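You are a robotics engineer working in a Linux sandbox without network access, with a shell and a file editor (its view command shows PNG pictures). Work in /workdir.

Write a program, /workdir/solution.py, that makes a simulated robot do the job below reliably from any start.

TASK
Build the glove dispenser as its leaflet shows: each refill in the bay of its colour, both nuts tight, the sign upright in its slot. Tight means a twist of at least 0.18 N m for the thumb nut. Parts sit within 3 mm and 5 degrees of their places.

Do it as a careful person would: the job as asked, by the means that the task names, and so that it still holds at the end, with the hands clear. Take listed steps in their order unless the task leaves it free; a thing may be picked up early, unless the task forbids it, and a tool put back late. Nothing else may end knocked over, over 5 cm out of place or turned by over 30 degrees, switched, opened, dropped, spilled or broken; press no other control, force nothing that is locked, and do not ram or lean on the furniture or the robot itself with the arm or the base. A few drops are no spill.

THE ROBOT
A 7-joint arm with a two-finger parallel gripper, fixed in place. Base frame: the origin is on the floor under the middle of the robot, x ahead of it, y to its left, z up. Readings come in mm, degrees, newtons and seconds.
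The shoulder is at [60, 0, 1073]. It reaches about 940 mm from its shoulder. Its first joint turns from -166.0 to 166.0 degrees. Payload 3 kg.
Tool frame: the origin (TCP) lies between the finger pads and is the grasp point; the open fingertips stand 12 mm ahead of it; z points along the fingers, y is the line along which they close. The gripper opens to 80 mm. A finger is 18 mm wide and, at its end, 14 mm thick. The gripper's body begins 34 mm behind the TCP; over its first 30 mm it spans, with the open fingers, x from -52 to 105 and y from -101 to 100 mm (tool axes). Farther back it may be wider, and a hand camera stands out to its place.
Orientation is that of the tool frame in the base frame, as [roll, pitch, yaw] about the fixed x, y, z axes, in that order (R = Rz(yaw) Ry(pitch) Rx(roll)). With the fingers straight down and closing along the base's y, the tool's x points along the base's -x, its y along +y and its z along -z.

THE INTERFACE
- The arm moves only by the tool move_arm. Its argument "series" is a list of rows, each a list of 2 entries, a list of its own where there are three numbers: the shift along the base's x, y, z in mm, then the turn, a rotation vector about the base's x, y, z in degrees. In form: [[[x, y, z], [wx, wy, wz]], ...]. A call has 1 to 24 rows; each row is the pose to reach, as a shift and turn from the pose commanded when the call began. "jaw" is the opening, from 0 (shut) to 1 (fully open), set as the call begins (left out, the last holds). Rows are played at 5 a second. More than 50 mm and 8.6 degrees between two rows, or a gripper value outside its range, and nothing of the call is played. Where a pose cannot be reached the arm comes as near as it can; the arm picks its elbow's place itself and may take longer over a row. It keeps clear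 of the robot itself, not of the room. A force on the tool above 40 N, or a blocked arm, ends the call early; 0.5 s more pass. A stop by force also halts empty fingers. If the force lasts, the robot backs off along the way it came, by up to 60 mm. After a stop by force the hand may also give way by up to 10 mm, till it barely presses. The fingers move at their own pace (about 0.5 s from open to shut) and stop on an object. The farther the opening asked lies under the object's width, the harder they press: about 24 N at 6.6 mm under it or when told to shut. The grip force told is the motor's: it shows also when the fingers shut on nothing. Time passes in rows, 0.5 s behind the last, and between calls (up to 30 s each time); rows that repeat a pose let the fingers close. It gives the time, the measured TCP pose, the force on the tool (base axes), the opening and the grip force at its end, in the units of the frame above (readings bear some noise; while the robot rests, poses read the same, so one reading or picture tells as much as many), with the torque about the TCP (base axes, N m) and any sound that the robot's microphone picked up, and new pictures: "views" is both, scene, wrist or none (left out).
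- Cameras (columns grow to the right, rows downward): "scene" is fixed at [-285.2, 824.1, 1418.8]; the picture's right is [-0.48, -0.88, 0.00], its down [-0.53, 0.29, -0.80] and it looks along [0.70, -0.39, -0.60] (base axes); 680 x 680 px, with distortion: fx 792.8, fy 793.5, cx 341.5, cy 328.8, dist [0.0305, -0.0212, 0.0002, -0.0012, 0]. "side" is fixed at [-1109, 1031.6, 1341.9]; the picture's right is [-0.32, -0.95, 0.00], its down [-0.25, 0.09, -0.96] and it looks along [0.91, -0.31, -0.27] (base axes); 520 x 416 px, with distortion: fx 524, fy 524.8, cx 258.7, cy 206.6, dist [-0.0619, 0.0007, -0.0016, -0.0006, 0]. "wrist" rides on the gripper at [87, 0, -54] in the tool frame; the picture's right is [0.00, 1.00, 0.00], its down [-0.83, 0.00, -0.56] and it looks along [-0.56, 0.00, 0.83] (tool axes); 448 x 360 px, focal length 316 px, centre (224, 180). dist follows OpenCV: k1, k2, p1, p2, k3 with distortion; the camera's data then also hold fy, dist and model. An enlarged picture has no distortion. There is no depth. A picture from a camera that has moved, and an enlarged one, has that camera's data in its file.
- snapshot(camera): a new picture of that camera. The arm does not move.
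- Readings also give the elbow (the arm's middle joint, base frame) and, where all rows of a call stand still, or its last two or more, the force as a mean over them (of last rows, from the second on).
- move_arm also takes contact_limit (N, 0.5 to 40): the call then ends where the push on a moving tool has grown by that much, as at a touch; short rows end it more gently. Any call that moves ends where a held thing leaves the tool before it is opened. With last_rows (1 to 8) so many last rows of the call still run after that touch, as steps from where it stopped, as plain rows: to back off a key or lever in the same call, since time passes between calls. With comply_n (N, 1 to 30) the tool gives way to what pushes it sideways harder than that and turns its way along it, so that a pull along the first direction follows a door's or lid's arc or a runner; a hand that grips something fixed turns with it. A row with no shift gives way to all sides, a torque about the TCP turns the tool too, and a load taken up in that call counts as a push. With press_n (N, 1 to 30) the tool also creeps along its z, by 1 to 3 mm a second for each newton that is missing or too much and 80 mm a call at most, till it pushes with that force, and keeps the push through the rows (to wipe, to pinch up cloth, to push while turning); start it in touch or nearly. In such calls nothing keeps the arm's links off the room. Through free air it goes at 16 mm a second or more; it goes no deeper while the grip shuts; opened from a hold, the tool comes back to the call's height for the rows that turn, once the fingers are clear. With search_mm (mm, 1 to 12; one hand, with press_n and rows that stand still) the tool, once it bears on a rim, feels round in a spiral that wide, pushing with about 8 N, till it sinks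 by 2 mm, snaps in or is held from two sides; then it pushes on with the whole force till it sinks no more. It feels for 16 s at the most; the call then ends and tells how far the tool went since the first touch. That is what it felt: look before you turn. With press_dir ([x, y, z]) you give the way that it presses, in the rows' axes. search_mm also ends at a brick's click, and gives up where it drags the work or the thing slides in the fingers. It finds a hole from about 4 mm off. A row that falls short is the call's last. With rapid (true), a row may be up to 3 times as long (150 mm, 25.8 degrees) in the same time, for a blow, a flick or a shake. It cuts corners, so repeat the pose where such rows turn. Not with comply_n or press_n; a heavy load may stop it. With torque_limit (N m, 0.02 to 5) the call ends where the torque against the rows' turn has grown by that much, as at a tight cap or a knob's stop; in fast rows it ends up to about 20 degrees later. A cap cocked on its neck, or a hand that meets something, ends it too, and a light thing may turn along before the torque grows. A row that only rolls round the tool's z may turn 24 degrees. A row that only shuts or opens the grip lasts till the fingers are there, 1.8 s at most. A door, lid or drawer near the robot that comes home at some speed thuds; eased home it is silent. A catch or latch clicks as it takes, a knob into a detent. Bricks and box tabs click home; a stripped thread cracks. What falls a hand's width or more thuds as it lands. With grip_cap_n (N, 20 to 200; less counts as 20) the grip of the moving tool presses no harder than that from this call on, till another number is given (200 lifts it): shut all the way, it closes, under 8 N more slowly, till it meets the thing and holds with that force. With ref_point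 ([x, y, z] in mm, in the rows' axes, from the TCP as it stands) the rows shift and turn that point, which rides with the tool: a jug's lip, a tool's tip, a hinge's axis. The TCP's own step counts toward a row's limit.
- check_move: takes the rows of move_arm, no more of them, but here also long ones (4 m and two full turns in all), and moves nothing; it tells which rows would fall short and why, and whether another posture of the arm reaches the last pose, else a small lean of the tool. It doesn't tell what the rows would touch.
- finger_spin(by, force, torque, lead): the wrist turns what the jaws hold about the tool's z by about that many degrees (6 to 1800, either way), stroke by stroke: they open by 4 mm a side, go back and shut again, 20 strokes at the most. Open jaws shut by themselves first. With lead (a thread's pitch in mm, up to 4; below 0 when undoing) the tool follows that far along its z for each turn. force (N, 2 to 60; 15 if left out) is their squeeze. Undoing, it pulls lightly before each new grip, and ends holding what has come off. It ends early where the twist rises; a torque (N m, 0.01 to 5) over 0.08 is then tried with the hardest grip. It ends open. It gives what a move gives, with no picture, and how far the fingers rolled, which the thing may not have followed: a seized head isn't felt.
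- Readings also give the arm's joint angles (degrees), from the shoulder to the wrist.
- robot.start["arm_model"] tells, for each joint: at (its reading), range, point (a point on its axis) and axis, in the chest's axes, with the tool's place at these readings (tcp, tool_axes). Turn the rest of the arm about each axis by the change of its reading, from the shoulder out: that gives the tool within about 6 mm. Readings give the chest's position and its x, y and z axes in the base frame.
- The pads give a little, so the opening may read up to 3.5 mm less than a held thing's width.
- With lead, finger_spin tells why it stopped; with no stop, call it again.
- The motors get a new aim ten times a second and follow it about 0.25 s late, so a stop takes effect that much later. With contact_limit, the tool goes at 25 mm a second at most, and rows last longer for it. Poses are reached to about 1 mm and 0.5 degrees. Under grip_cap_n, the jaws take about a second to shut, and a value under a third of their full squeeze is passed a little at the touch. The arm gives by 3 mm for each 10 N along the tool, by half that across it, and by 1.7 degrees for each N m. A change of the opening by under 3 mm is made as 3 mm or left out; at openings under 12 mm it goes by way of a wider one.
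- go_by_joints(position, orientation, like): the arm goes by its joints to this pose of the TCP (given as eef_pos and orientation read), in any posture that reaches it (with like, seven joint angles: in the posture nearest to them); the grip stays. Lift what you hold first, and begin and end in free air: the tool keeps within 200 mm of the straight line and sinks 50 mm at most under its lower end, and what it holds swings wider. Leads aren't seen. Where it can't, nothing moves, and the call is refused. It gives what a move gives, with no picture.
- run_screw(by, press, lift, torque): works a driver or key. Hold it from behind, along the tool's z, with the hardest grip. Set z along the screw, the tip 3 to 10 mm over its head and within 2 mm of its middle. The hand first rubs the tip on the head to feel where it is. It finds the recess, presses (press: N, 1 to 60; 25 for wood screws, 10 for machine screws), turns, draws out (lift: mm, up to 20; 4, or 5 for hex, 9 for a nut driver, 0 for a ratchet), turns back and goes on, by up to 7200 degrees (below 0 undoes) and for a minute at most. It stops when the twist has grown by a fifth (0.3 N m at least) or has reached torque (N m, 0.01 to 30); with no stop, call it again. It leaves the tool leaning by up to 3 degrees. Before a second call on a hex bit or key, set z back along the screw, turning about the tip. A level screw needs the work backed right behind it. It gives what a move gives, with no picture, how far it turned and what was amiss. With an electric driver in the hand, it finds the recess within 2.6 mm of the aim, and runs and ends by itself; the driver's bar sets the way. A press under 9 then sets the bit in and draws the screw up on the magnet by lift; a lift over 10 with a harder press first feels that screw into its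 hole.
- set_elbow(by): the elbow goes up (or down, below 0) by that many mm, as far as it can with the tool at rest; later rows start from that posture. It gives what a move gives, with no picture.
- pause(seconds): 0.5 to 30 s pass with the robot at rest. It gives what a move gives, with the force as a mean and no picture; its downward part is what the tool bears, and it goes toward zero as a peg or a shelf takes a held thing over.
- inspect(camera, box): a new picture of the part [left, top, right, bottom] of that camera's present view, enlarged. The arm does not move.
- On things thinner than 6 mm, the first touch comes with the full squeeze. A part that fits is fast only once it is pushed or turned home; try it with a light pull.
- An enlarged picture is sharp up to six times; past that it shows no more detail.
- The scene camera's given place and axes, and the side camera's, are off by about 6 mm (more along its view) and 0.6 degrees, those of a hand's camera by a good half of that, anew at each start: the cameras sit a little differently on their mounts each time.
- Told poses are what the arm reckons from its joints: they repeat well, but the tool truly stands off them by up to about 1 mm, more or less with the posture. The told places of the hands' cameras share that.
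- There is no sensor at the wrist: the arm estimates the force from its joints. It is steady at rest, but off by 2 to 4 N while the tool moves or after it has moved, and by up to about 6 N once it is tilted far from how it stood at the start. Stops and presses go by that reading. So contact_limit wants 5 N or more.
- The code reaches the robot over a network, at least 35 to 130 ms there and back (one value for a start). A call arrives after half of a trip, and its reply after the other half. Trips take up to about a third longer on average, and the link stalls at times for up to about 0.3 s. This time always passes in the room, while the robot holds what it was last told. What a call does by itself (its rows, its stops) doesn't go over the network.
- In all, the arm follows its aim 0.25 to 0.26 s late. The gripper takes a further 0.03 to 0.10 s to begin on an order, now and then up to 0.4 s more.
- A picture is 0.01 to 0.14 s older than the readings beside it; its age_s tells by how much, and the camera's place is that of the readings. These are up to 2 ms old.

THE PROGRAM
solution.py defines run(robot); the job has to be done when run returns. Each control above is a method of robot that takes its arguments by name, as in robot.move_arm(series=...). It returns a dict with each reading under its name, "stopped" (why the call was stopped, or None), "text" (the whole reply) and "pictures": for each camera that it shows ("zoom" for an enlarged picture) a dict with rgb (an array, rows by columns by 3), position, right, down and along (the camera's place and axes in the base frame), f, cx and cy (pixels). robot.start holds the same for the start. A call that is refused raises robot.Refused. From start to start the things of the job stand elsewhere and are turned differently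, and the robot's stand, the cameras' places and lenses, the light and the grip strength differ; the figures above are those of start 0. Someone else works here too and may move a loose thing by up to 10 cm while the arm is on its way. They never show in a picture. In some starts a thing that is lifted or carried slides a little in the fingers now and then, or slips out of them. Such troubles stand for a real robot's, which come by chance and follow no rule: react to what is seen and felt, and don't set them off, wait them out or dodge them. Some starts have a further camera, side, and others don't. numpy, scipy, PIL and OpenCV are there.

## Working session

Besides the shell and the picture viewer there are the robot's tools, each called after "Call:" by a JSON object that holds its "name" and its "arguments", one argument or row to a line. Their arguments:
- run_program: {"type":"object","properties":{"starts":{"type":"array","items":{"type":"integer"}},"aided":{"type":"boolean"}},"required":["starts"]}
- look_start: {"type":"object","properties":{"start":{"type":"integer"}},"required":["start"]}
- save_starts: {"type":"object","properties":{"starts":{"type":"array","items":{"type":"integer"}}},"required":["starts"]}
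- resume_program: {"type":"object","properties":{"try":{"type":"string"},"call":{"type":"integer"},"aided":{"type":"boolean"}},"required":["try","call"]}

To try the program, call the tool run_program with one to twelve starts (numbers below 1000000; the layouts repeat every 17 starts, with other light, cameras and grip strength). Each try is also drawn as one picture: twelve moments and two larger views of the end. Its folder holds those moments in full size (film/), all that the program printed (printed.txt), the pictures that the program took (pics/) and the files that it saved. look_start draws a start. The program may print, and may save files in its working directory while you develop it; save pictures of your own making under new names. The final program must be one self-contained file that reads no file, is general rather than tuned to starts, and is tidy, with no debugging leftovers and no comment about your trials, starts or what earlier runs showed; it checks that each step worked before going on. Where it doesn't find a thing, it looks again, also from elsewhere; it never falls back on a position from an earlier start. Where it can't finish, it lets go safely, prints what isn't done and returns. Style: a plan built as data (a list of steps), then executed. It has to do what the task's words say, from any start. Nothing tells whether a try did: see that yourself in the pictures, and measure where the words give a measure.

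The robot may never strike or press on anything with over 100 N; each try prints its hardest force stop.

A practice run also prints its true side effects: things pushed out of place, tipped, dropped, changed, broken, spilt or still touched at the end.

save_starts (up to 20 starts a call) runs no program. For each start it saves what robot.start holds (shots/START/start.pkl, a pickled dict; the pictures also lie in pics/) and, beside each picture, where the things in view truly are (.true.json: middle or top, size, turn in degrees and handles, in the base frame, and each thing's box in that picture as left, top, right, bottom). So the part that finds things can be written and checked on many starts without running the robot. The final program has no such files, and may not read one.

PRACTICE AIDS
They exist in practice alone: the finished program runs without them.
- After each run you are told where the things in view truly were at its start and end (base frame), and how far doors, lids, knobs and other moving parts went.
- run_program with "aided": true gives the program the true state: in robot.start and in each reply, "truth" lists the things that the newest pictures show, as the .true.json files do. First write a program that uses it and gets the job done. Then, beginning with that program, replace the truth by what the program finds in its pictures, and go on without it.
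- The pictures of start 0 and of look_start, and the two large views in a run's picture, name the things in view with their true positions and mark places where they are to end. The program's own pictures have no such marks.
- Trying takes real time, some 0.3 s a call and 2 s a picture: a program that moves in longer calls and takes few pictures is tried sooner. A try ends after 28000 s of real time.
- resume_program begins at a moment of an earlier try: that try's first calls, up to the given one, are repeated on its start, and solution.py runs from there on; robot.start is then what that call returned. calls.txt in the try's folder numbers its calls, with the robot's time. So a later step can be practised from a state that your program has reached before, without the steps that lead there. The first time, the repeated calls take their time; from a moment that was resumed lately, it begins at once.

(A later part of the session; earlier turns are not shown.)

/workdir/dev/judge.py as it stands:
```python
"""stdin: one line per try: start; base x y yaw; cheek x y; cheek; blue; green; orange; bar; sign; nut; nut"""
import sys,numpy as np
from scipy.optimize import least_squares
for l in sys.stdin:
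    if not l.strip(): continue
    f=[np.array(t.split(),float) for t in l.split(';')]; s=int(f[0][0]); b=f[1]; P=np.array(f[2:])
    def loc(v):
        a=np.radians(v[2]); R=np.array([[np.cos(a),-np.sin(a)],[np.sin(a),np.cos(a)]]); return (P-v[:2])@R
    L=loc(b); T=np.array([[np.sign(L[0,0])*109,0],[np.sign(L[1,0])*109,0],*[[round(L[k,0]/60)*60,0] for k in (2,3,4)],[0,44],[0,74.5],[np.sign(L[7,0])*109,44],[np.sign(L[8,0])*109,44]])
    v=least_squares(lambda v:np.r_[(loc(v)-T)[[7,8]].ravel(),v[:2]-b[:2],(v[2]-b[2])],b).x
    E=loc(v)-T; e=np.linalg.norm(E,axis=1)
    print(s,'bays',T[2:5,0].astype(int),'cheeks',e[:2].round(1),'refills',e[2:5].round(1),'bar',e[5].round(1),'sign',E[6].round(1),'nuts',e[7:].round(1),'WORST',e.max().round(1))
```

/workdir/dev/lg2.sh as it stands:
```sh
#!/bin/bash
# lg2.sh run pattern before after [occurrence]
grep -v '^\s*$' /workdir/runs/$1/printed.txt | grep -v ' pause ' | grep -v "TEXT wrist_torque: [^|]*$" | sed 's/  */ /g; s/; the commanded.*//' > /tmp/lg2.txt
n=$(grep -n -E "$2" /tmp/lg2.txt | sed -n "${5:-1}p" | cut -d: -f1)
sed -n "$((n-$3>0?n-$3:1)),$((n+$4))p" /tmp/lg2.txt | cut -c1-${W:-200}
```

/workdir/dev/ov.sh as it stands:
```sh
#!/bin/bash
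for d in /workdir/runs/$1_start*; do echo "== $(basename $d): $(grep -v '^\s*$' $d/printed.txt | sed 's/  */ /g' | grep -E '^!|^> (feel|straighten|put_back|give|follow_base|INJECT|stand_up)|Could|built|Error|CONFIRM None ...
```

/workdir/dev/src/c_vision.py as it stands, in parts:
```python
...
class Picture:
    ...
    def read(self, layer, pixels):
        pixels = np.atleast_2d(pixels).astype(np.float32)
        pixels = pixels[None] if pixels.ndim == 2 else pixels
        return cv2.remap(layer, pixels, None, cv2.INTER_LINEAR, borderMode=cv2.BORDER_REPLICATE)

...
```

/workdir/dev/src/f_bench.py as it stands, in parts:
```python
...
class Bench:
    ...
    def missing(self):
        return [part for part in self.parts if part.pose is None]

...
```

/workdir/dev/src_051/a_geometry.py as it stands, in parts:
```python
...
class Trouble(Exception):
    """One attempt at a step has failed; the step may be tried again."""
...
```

```bash
cd /workdir; dev/ov.sh 051; python dev/judge.py <<'E'
143;521 491 40;438 421;605 562;476 453;521 491;567 530;493 525;473 549;575 596;409 455
151;498 462 24;400 417;599 506;444 438;499 463;553 486;481 503;468 530;580 547;381 458
152;553 375 -48;626 294;480 456;513 419;554 375;593 331;586 405;608 426;659 324;512 485
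153;435 479 -48;362 560;509 398;395 524;435 479;475 435;468 509;491 529;541 428;394 589
154;267 626 45;190 550;344 703;225 584;267 627;309 669;236 658;214 679;313 735;158 580
155;423 446 -46;347 524;499 368;381 489;423 446;465 403;454 477;477 497;531 399;378 554
156;434 536 65;389 436;480 635;410 481;435 536;460 590;394 554;366 567;440 653;348 455
157;469 518 -138;550 592;388 445;514 559;469 519;425 478;498 486;519 463;417 413;579 559
158;497 514 -124;436 425;558 605;531 564;498 515;464 465;533 490;559 472;473 399;595 580
159;469 512 -49;397 595;542 431;429 558;469 513;508 467;502 542;525 562;574 460;430 623
160;522 491 40;439 421;606 561;477 453;523 491;568 530;493 525;474 548;577 595;410 455
161;475 436 29;381 383;571 489;424 407;476 436;528 465;455 475;439 501;549 528;359 422
E
W=200 dev/lg2.sh 051_start152 "passed its limit" 6 8 1
```

```text
== 051_start143: ! surround: the thumb nut is not where it was|The dispenser is built.|
== 051_start151: The dispenser is built.|
== 051_start152: STOP#298|The dispenser is built.|
== 051_start153: ! surround: the green refill is not where it was|The dispenser is built.|
== 051_start154: The dispenser is built.|
== 051_start155: > straighten|The dispenser is built.|
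== 051_start156: The dispenser is built.|
== 051_start157: > straighten|> feel_round|! insert: the cheek does not go into its place|! surround: the blue refill is not where it was|The dispenser is built.|
== 051_start158: > straighten|> feel_round|2 > straighten|> feel_round|! insert: the cheek does not go into its place|The dispenser is built.|
== 051_start159: > straighten|> feel_round|The dispenser is built.|
== 051_start160: The dispenser is built.|
== 051_start161: The dispenser is built.|
143 bays [-60   0  60] cheeks [0.5 1.2] refills [1.1 0.7 0.7] bar 0.8 sign [0.8 0.1] nuts [0.5 0.3] WORST 1.2
151 bays [-60   0  60] cheeks [1.5 1.3] refills [0.6 1.1 0.7] bar 0.9 sign [-0.  -0.3] nuts [0.2 0.2] WORST 1.5
152 bays [-60   0  60] cheeks [0.5 0.7] refills [0.5 1.  0.6] bar 0.7 sign [-0.7  0.6] nuts [0.1 0.1] WORST 1.0
153 bays [-60   0  60] cheeks [0.7 0.7] refills [0.9 0.1 0.6] bar 0.7 sign [0.7 0.6] nuts [0.1 0.1] WORST 1.0
154 bays [-60   0  60] cheeks [0.9 0.4] refills [0.7 0.8 0.4] bar 0.7 sign [0.  0.1] nuts [0.6 0.6] WORST 0.9
155 bays [-60   0  60] cheeks [0.6 0.5] refills [0.5 0.3 0.2] bar 0.6 sign [ 1.3 -0.1] nuts [0.1 0.3] WORST 1.3
156 bays [-60   0  60] cheeks [1.2 0.5] refills [1.3 1.1 0.8] bar 0.2 sign [-0.2  0.3] nuts [0.1 0.3] WORST 1.3
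157 bays [-60   0  60] cheeks [0.7 0.5] refills [0.8 0.6 0.9] bar 0.3 sign [-0.2  0.4] nuts [0.3 0.3] WORST 0.9
158 bays [-60   0  60] cheeks [1.4 0.6] refills [0.2 1.2 0.7] bar 1.0 sign [0.4 0.1] nuts [0.1 0.3] WORST 1.4
159 bays [-60   0  60] cheeks [1. 1.] refills [0.8 0.7 0.7] bar 0.6 sign [-0.3  0.4] nuts [0.4 0.2] WORST 1.0
160 bays [-60   0  60] cheeks [0.7 0.7] refills [1.2 1.2 0.3] bar 0.6 sign [-0.2 -0.2] nuts [0.1 0.1] WORST 1.2
161 bays [-60   0  60] cheeks [1.  0.6] refills [1.2 0.8 0.6] bar 1.1 sign [-0.3 -0.4] nuts [0.2 0.4] WORST 1.2
 OFF [ 0.39 -0.64 5.25 0.07 -0.15 0.08]
 #291 t402 move_a 6 [[-0.0, -0.0, -8.2], [0.0, 0.0, 0.0]] {'contact_limit': 10} -> [593.4, 331.1, 799.3] F[0.0, -1.7, 3.0] g39.7/28.9 q[35, 37, -3, 109, 3, 34, -13] 
 FIT50 see_load x1 sup 1.00 col 0.92 seen 0.57 moved [-0.26 -0. 0.6 -0.22 -0.02 0.03] at [594.9 329.68 767.6 ] yaw 132.80 pics [296]
 OFF [-0.58 -0.5 -0.15 -0.45 -0.07 0.11]
> let_go
 #297 t408 move_a 2 [[0.0, 0.0, 0.0], [0.0, 0.0, 0.0]] {'jaw': 0.48} -> [593.0, 330.1, 799.0] F[2.0, -0.6, 4.4] g39.8/17.3 q[35, 36, -3, 110, 3, 33, -13] 
 #298 t410 move_a 2 [[0.0, 0.0, 0.0], [0.0, 0.0, 0.0]] {'jaw': 0.55} -> [592.8, 330.4, 799.4] F[-0.1, -0.9, -0.5] g49.8/0.1 q[35, 36, -3, 110, 3, 33, -13] stopped in row 2: the force on the tool passe
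 TEXT mean force: [-0.68, -1.08, 2.23] | wrist_torque: [0.12, -0.15, 0.01] | stops so far: 1, the hardest at 40 N | stopped in row 2: the force on the tool passed its limit at 40 N (the readings are f
 #299 t411 move_a 2 [[0.0, 0.0, 0.0], [0.0, 0.0, 0.0]] {'jaw': 0.55} -> [592.7, 330.2, 798.9] F[-0.4, -0.4, 0.0] g43.8/0.1 q[35, 36, -3, 110, 3, 33, -13] 
 #300 t413 move_a 7 [[0.0, 0.0, 50.0], [0.0, 0.0, 0.0]] -> [592.2, 330.0, 849.2] F[0.7, -1.7, -1.6] g43.8/0.0 q[35, 31, -3, 111, 2, 38, -12] 
> check_seat orange refill
 #301 t414 move_a 3 [[0.0, 0.0, 43.8], [0.0, 0.0, 0.0]] -> [592.4, 330.1, 893.4] F[0.6, 0.1, -1.6] g43.8/0.1 q[35, 26, -3, 111, 2, 43, -12] 
 #302 t415 move_a 3 [[-19.3, -18.2, 60.5], [-5.7, 6.9, -0.0]] {'jaw': 1.0} -> [573.1, 311.8, 954.3] F[-0.4, -0.2, -1.5] g79.8/0.1 q[35, 20, -4, 107, 0, 61, -11] 
 FIT51 refit_base x1 sup 0.87 col 1.00 seen 0.51 moved [ 0.19 -0.09 -0.35 -0.01 -0.01 -0.11] at [553.46 373.65 731.45] yaw -47.42 pics [305]
 #306 t421 move_a 11 [[-3.0, 31.7, -0.1], [-0.2, -0.0, -70.0]] {'jaw': 1.0} -> [570.0, 343.8, 953.4] F[-0.2, -0.8, -0.3] g79.8/0.1 q[41, 21, -9, 107, 12, 57, 52] 
```

```bash
cd /workdir && ls dev dev/src && wc -l dev/src/* && sed -n 370,385p dev/src/f_bench.py && cat dev/build.py
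```

```text
dev:
build.py
cal009.pkl
dbg.py
draw.py
drops.py
e1.py
e_step.py
ed.py
ex1.py
ex2.py
ex_lib.py
fc.py
fm.py
ft1.py
ft2.py
ft3.py
gp.py
gp2.py
hist.py
inj.py
inj_sign.py
judge.py
lay.py
lg.sh
lg2.sh
margins.py
meas.py
meas2.py
meas3.py
mkresume.py
mock1.py
mont.py
mv.py
names.py
off.py
ov.sh
probe.py
rect.py
seat2.py
seat3.py
seatstat.py
sf1.py
sg1.py
sg2.py
sg3.py
sgstat.py
slides.py
sol.py
sp1.py
sp2.py
sp3.py
sp4.py
src
src_022
src_024
src_025
src_026
src_027
src_028
src_031
src_031b
src_032
src_036
src_042
src_045
src_047
src_051
stat.py
t1.py
tq1.py
tq2.py
v1.py
v2.py
v3.py
v4.py
v5.py
v6.py
v7.py
v8.py
v9.py

dev/src:
a_geometry.py
b_shapes.py
c_vision.py
d_arm.py
e_kit.py
f_bench.py
g_build.py
h_plan.py
   141 dev/src/a_geometry.py
   211 dev/src/b_shapes.py
   317 dev/src/c_vision.py
   184 dev/src/d_arm.py
   133 dev/src/e_kit.py
   380 dev/src/f_bench.py
   629 dev/src/g_build.py
    58 dev/src/h_plan.py
  2053 total
            for part in lost:
                if part.pose is None:
                    self.spot_fallen(part, side)
            for further, swing in itertools.product((60, 190, -90), (30, -30, 0)):
                if not self.missing():
                    return
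                self.scan(self.around(middle, swing * 620 / max(radius, 500), radius + further), side, 440)
        if self.missing():
            raise Trouble("not found in a position to be taken: " + ", ".join(part.kind.name for part in self.missing()))


import sys,glob
parts=sorted(glob.glob('/workdir/dev/src/*.py'))
src=''.join(open(p).read() for p in parts)
for extra in sys.argv[1:]: src+='\n\n'+open(extra).read()
open('/workdir/solution.py','w').write(src)
open('/workdir/dev/sol.py','w').write(''.join(open(p).read() for p in parts))
```

```bash
cd /workdir && python - <<'E'
p='dev/src/f_bench.py'
s=open(p).read()
old='''            raise Trouble("not found in a position to be taken: " + ", ".join(part.kind.name for part in self.missing()))
'''
new='''            names = ", ".join(part.kind.name for part in self.missing())
            raise Trouble(f"not found in a position to be taken: {names}")
'''
assert s.count(old)==1
open(p,'w').write(s.replace(old,new))
E
cat dev/src/a_geometry.py dev/src/b_shapes.py
```

```text
"""Build the glove dispenser: cheeks, refills, keeper bar, thumb nuts, sign.

Lengths are in mm and angles in degrees. A pose is a 4 x 4 matrix in the robot's base frame.
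Things are found by fitting their edge models to pictures, chiefly those of the hand camera.
"""
import contextlib
import itertools
from dataclasses import dataclass, field

import cv2
import numpy as np
from scipy.optimize import least_squares
from scipy.spatial.transform import Rotation

X, Y, Z = np.eye(3)


class Trouble(Exception):
    """One attempt at a step has failed; the step may be tried again."""


class BadGrip(Trouble):
    """The part in the fingers has to be put down and taken anew."""


class BaseMoved(Trouble):
    """The base has to be looked for anew."""


# ---------------------------------------------------------------- geometry

def first(entry):
    return entry[0]


def shift(x=0.0, y=0.0, z=0.0):
    pose = np.eye(4)
    pose[:3, 3] = x, y, z
    return pose


def turn(axis, angle):
    pose = np.eye(4)
    pose[:3, :3] = Rotation.from_rotvec(np.asarray(axis, float) * angle, degrees=True).as_matrix()
    return pose


def from_twist(twist):
    """The pose of a shift and a rotation vector, given as six numbers."""
    return shift(*twist[:3]) @ turn(twist[3:], 1.0)


def to_twist(pose):
    return np.r_[pose[:3, 3], Rotation.from_matrix(pose[:3, :3]).as_rotvec(degrees=True)]


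def inverse(pose):
    result = np.eye(4)
    result[:3, :3] = pose[:3, :3].T
    result[:3, 3] = -pose[:3, :3].T @ pose[:3, 3]
    return result


def carry(pose, points):
    return np.asarray(points, float) @ pose[:3, :3].T + pose[:3, 3]


def unit(vectors):
    return vectors / (np.linalg.norm(vectors, axis=-1, keepdims=True) + 1e-12)


def wrap(angle):
    return (angle + 180.0) % 360.0 - 180.0


def bearing(vector):
    return float(np.degrees(np.arctan2(vector[1], vector[0])))


def difference(pose, goal):
    """Shift and turn, in base axes, that take a pose to a goal."""
    return np.r_[goal[:3, 3] - pose[:3, 3], to_twist(goal @ inverse(pose))[3:]]


def apart(pose, other):
    """Distance and angle between two poses."""
    step = difference(pose, other)
    return float(np.linalg.norm(step[:3])), float(np.linalg.norm(step[3:]))


def raised(pose, height):
    return shift(z=height) @ pose


def spun(pose, angle):
    """A pose turned on the spot, clockwise as seen from above."""
    return shift(*pose[:3, 3]) @ turn(Z, -angle) @ shift(*-pose[:3, 3]) @ pose


def at_height(pose, height):
    return raised(pose, height - pose[2, 3])


def placed(boxes, pose):
    """Boxes, each a pose and half sizes, carried from a thing's own frame to where the thing is."""
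    return [(pose @ place, half) for place, half in boxes]


def lowest(boxes):
    return min(pose[2, 3] - abs(pose[2, :3]) @ half for pose, half in boxes)


def highest(boxes):
    return max(pose[2, 3] + abs(pose[2, :3]) @ half for pose, half in boxes)


def tilt_of(pose):
    return float(np.degrees(np.arccos(min(1, pose[2, 2]))))


def level(pose):
    return shift(*pose[:3, 3]) @ turn(Z, bearing(pose[:3, 0]))


DOWN = turn(X, 180)


def hand_pose(position, heading, pitch=0.0):
    """Fingers down, the camera's side towards the heading; a positive pitch lowers the camera."""
    return shift(*position) @ turn(Z, heading) @ DOWN @ turn(Y, -pitch)


def backed_off(tool, distance):
    """The tool's pose moved as steeply up as it can go without a shift along its fingers' closing line."""
    return shift(*unit(Z - tool[:3, 1] * tool[2, 1]) * distance) @ tool


def heading_of(tool):
    return bearing(np.cross(Z, tool[:3, 1]))


# ---------------------------------------------------------------- models of the kit and of the hand

OPENING = 80.0
FINGER_TIP = 12.0                       # how far the fingertips stand ahead of the TCP
PLATE = np.array([120.0, 87.0, 5.0])    # half sizes; the base's origin is the middle of the plate's top
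PLATE_HEIGHT = 12.0
BAY_PITCH = 60.0
LABEL_Y = -75.0
STUD_X, STUD_Y, STUD_TOP = 109.0, 44.0, 97.0
SLOT_Y, SLOT_TOP = 74.5, 16.0
TRAY_FLOOR = 4.0
REFILL_COLOURS = ("blue", "green", "orange")
NONE = np.zeros(3)


class Shape:
    """Edges, colour spots and solid boxes of a thing, in its own frame."""

    def __init__(self, half=NONE, step=2.5):
        self.half = np.array(half, float)
        self.step = step
        self.curves = []
        self.posts = []     # upright cylinders (x, y, radius, bottom, top), seen by their outline
        self.spots = []     # (point, face normal, colour)
        self.solids = []    # (pose, half sizes)
        self._samples = None

    def curve(self, points, tangents, face, other, dark=NONE, rim=False):
        """An edge between two faces. dark points to its darker side; a rim shows only as an outline."""
        columns = [np.broadcast_to(c, points.shape) for c in (points, unit(tangents), face, other, dark)]
        self.curves.append(np.column_stack(columns + [np.full((len(points), 2), (rim, len(self.curves)))]))

    def line(self, start, end, face, other, dark=NONE, rim=False):
        start, end = np.array(start, float), np.array(end, float)
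        count = max(4, int(np.linalg.norm(end - start) / self.step))
        self.curve(np.linspace(start, end, count + 2)[1:-1], end - start, face, other, dark, rim)

    def ring(self, middle, radii, up, slopes=(0, 0), dark=0):
        """A level ellipse between two sloping faces; dark is 1 for a darker inside and -1 for a lighter one."""
        for quarter in range(4):
            angles = (quarter - 0.5 + (np.arange(7) + 0.5) / 7) * np.pi / 2
            out = np.column_stack([np.cos(angles), np.sin(angles), np.zeros(7)])
            scale = np.r_[np.broadcast_to(radii, 2), 0]
            faces = [up * np.cos(slope) + out * np.sin(slope) for slope in np.radians(slopes)]
            self.curve(middle + out * scale, np.cross(Z, out) * scale, *faces, -dark * out)

    def sides(self, middle, half_x, half_y):
        """The sides of a level rectangle, as start, end and outward direction."""
        for out, along in ((X * half_x, Y * half_y), (Y * half_y, X * half_x)):
            for sign in (1, -1):
                yield middle + sign * out - along, middle + sign * out + along, unit(sign * out)

    def block(self, middle, half, outline=True):
        self.solids.append((shift(*middle), np.array(half, float)))
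        if not outline:
            return
        for up in (Z, -Z):
            for start, end, out in self.sides(middle + up * half[2], half[0], half[1]):
                self.line(start, end, up, out)
        for a, b in itertools.product((1, -1), repeat=2):
            self.line(middle + half * [a, b, -1], middle + half * [a, b, 1], a * X, b * Y)

    def fence(self, middle, inner, outer, height):
        """A black wall round a rectangle on the plate."""
        for start, end, out in self.sides(middle, *outer):
            self.line(start, end, out, out, dark=Z)
            self.line(start + Z * height, end + Z * height, Z, out, dark=-Z - out, rim=True)
        for start, end, out in self.sides(middle, *inner):
            self.line(start, end, -out, -out, dark=Z)
            self.line(start + Z * height, end + Z * height, Z, -out, dark=out - Z, rim=True)
            thick = (np.r_[outer, 0] - np.r_[inner, 0]) * abs(out) / 2
            self.block((start + end + Z * height) / 2 + thick * out,
                       np.r_[outer, 0] * (1 - abs(out)) + thick + Z * height / 2, outline=False)

    def paint(self, colour, face, xs, ys, zs):
        self.spots += [(np.array(point, float), face, colour) for point in itertools.product(xs, ys, zs)]

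    def add(self, other, pose):
        """Take in the edges and solids of another shape that stands upright at a pose."""
        for rows in other.curves:
            directions = (rows[:, 3:15].reshape(-1, 4, 3) @ pose[:3, :3].T).transpose(1, 0, 2)
            self.curve(carry(pose, rows[:, :3]), *directions, rim=rows[0, 15])
        self.solids += placed(other.solids, pose)

    def samples(self):
        if self._samples is None:
            self._samples = np.vstack(self.curves)
        return self._samples

    def edges_from(self, eye):
        """Points, tangents, dark sides and curve numbers of the edges that face an eye, and what must be in view
        for each to show: the point itself or, for a rim, the bit of the plate behind it."""
        rows = self.samples()
        sight = unit(eye - rows[:, :3])
        face, other, rim = (rows[:, 6:9] * sight).sum(1), (rows[:, 9:12] * sight).sum(1), rows[:, 15] > 0
        behind = rows[:, :3] - sight * (rim * rows[:, 2] / np.maximum(sight[:, 2], 0.05))[:, None]
        outlined = (face > 0) & (other <= 0.02) & np.all(abs(behind[:, :2]) < self.half[:2], axis=1)
        found = [np.column_stack([rows[:, :6], rows[:, 12:15], behind, rows[:, 16]])[
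            np.where(rim, outlined, np.maximum(face, other) > 0.02)]]
        for number, (x, y, radius, bottom, top) in enumerate(self.posts):
            towards = (eye - [x, y, 0]) * [1, 1, 0]
            sine = radius / max(np.linalg.norm(towards), 1e-6)
            for side in (0, 1) if sine < 0.5 else ():
                out = unit(towards) * sine + np.cross(Z, unit(towards)) * np.sqrt(1 - sine ** 2) * (2 * side - 1)
                line = np.linspace([x, y, bottom], [x, y, top], max(5, int((top - bottom) / self.step))) + out * radius
                found.append([np.r_[point, Z, NONE, point, len(self.curves) + 2 * number + side] for point in line])
        found = np.vstack(found)
        return found[:, :3], found[:, 3:6], found[:, 6:9], found[:, 12].astype(int), found[:, 9:12]


def base_shape(colours):
    shape = Shape(PLATE, step=4.0)
    shape.block(-Z * PLATE[2], PLATE, outline=False)
    for start, end, out in shape.sides(NONE, PLATE[0] - 0.2, PLATE[1] - 0.2):
        shape.line(start, end, Z, out)
    for x, colour in zip((-BAY_PITCH, 0, BAY_PITCH), colours):
        shape.fence(X * x, (21, 59), (24.5, 62.5), 9.6)
        for start, end, _ in shape.sides(np.array([x, LABEL_Y, 0.8]), 20.1, 9.55):
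            shape.line(start, end, Z, Z)
        shape.paint(colour, Z, (x - 15, x + 15), (LABEL_Y - 5, LABEL_Y, LABEL_Y + 5), (0.8,))
    shape.fence(Y * SLOT_Y, (75.5, 2.25), (79.6, 6.25), SLOT_TOP - 1.6)
    for x in (-STUD_X, STUD_X):
        shape.posts += [(x, STUD_Y, 3.0, 4, 78), (x, STUD_Y, 3.0, 85, 94), (x, -STUD_Y, 3.0, 2, 10)]
        shape.ring(np.array([x, STUD_Y, STUD_TOP]), 2.0, Z)
        shape.block([x, STUD_Y, STUD_TOP / 2], [2.1, 2.1, STUD_TOP / 2], outline=False)
    return shape


def drilled_shape(half, hole_y, colour):
    shape = Shape(half)
    shape.block(NONE, shape.half)
    x, y, z = half
    for sign in (1, -1):
        for along in (hole_y, -hole_y):
            shape.ring(np.array([0, along, sign * z]), 3.8, sign * Z, dark=1)
        shape.paint(colour, sign * Z, (-x / 2, x / 2), np.linspace(-0.8, 0.8, 7) * hole_y, (sign * z,))
        shape.paint(colour, sign * X, (sign * x,), np.linspace(-0.8, 0.8, 4) * y, (-z / 2, z / 2))
        shape.paint(colour, sign * Y, (0,), (sign * y,), (-z / 2, 0, z / 2))
    return shape


def refill_shape(colour):
    shape = Shape((20, 58, 36))
    shape.block(NONE, shape.half)
    shape.ring(Z * 36.0, (13.8, 28.1), Z, dark=-1)
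    shape.paint(colour, Z, (-14, 0, 14), (-52, -38, 38, 52), (36,))
    shape.paint("white", Z, (-8, 8), (-10, 0, 10), (36,))
    shape.paint(colour, -Z, (-14, 0, 14), (-52, -20, 20, 52), (-36,))
    for sign in (1, -1):
        shape.paint(colour, sign * X, (sign * 20,), (-54, 54), (8, 14, 20))
        shape.paint(colour, sign * X, (sign * 20,), (-30, 0, 30), (32,))
        shape.paint(colour, sign * Y, (-17, 17), (sign * 58,), (-30, 0, 30))
    return shape


def nut_shape():
    shape = Shape((13, 13, 7.5))
    shape.block(Z * 1.9, np.array([9, 9, 5.6]), outline=False)
    shape.posts.append((0, 0, 13.2, -2, 6))
    for up, height in ((Z, 7.5), (-Z, -3.75)):
        shape.ring(Z * height - up * 0.6, 13.0, up, (45, 90))
        shape.ring(Z * height, 12.4, up, (0, 45))
        shape.ring(up * 7.5, 3.37, up, dark=1)
        shape.paint("black", up, (-6, 6), (-6, 0, 6), (height,))
    return shape


def sign_shape():
    shape = Shape((2, 75, 67.5))
    shape.block(NONE, shape.half, outline=False)
    shape.paint("white", Z, (0,), np.linspace(-70, 70, 8), (67.5,))
    for start, end, out in shape.sides(Z * 67.5, 2, 75):
        shape.line(start, end, Z, out, dark=out)
    for face in (X, -X):
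        shape.line(face * 2 + [0, -75, 27], face * 2 + [0, 75, 27], face, face, dark=Z)
        shape.paint("teal", face, (2 * face[0],), (-70, -64, -58, 58, 64, 70), (38, 47, 56))
        for end in (Y, -Y):
            corner = face * 2 + end * 75 - Z * 67.5
            shape.line(corner, corner + Z * 135, face, end)
            shape.line(corner, corner - end * 12, face, -Z)
    for end in (Y, -Y):
        shape.line(end * 75 - Z * 67.5 - X * 2, end * 75 - Z * 67.5 + X * 2, end, -Z)
    return shape


def finger_shape(gap):
    """The borders between the black pads and the white fingers, in the tool's frame."""
    shape = Shape(step=1.0)
    for side in (1, -1):
        corner = np.array([8.75, side * (gap / 2 + 9.0), -5.5])
        shape.line(corner + Z, corner + Z * 14, X, X, dark=-side * Y)
        shape.line(corner - side * Y * 1.5, corner - side * Y * 7.5, X, X)
    return shape


def finger_boxes(gap):
    sections = ((-9, FINGER_TIP, 9, 14.5), (-16, -9, 10, 19), (-23, -16, 10.5, 23.5), (-37, -23, 10.5, 26.5))
    return [(shift(0, side * (gap + thick) / 2, (back + front) / 2), np.array([wide, thick / 2, (front - back) / 2]))
            for back, front, wide, thick in sections for side in (1, -1)]


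def body_boxes():
    """The gripper's body, the cameras and the wrist, as boxes in the tool's frame."""
    spans = (((-21, 21), (-102, 102), (-130, -35)), ((-53, -21), (-18, 18), (-85, -43)),
             ((72, 106), (-15, 15), (-80, -34)), ((21, 80), (-8, 8), (-105, -66)),
             ((-27, 27), (-92, 92), (-165, -106)), ((-38, 38), (-58, 0), (-165, -102)))
    boxes = [(shift(*np.mean(span, 1)), np.ptp(span, axis=1) / 2) for span in spans]
    wrist = [(turn(Z, angle) @ shift(z=-181), np.array([45.0, 18.6, 79.0])) for angle in (0, 45, 90, 135)]
    return boxes + wrist
```

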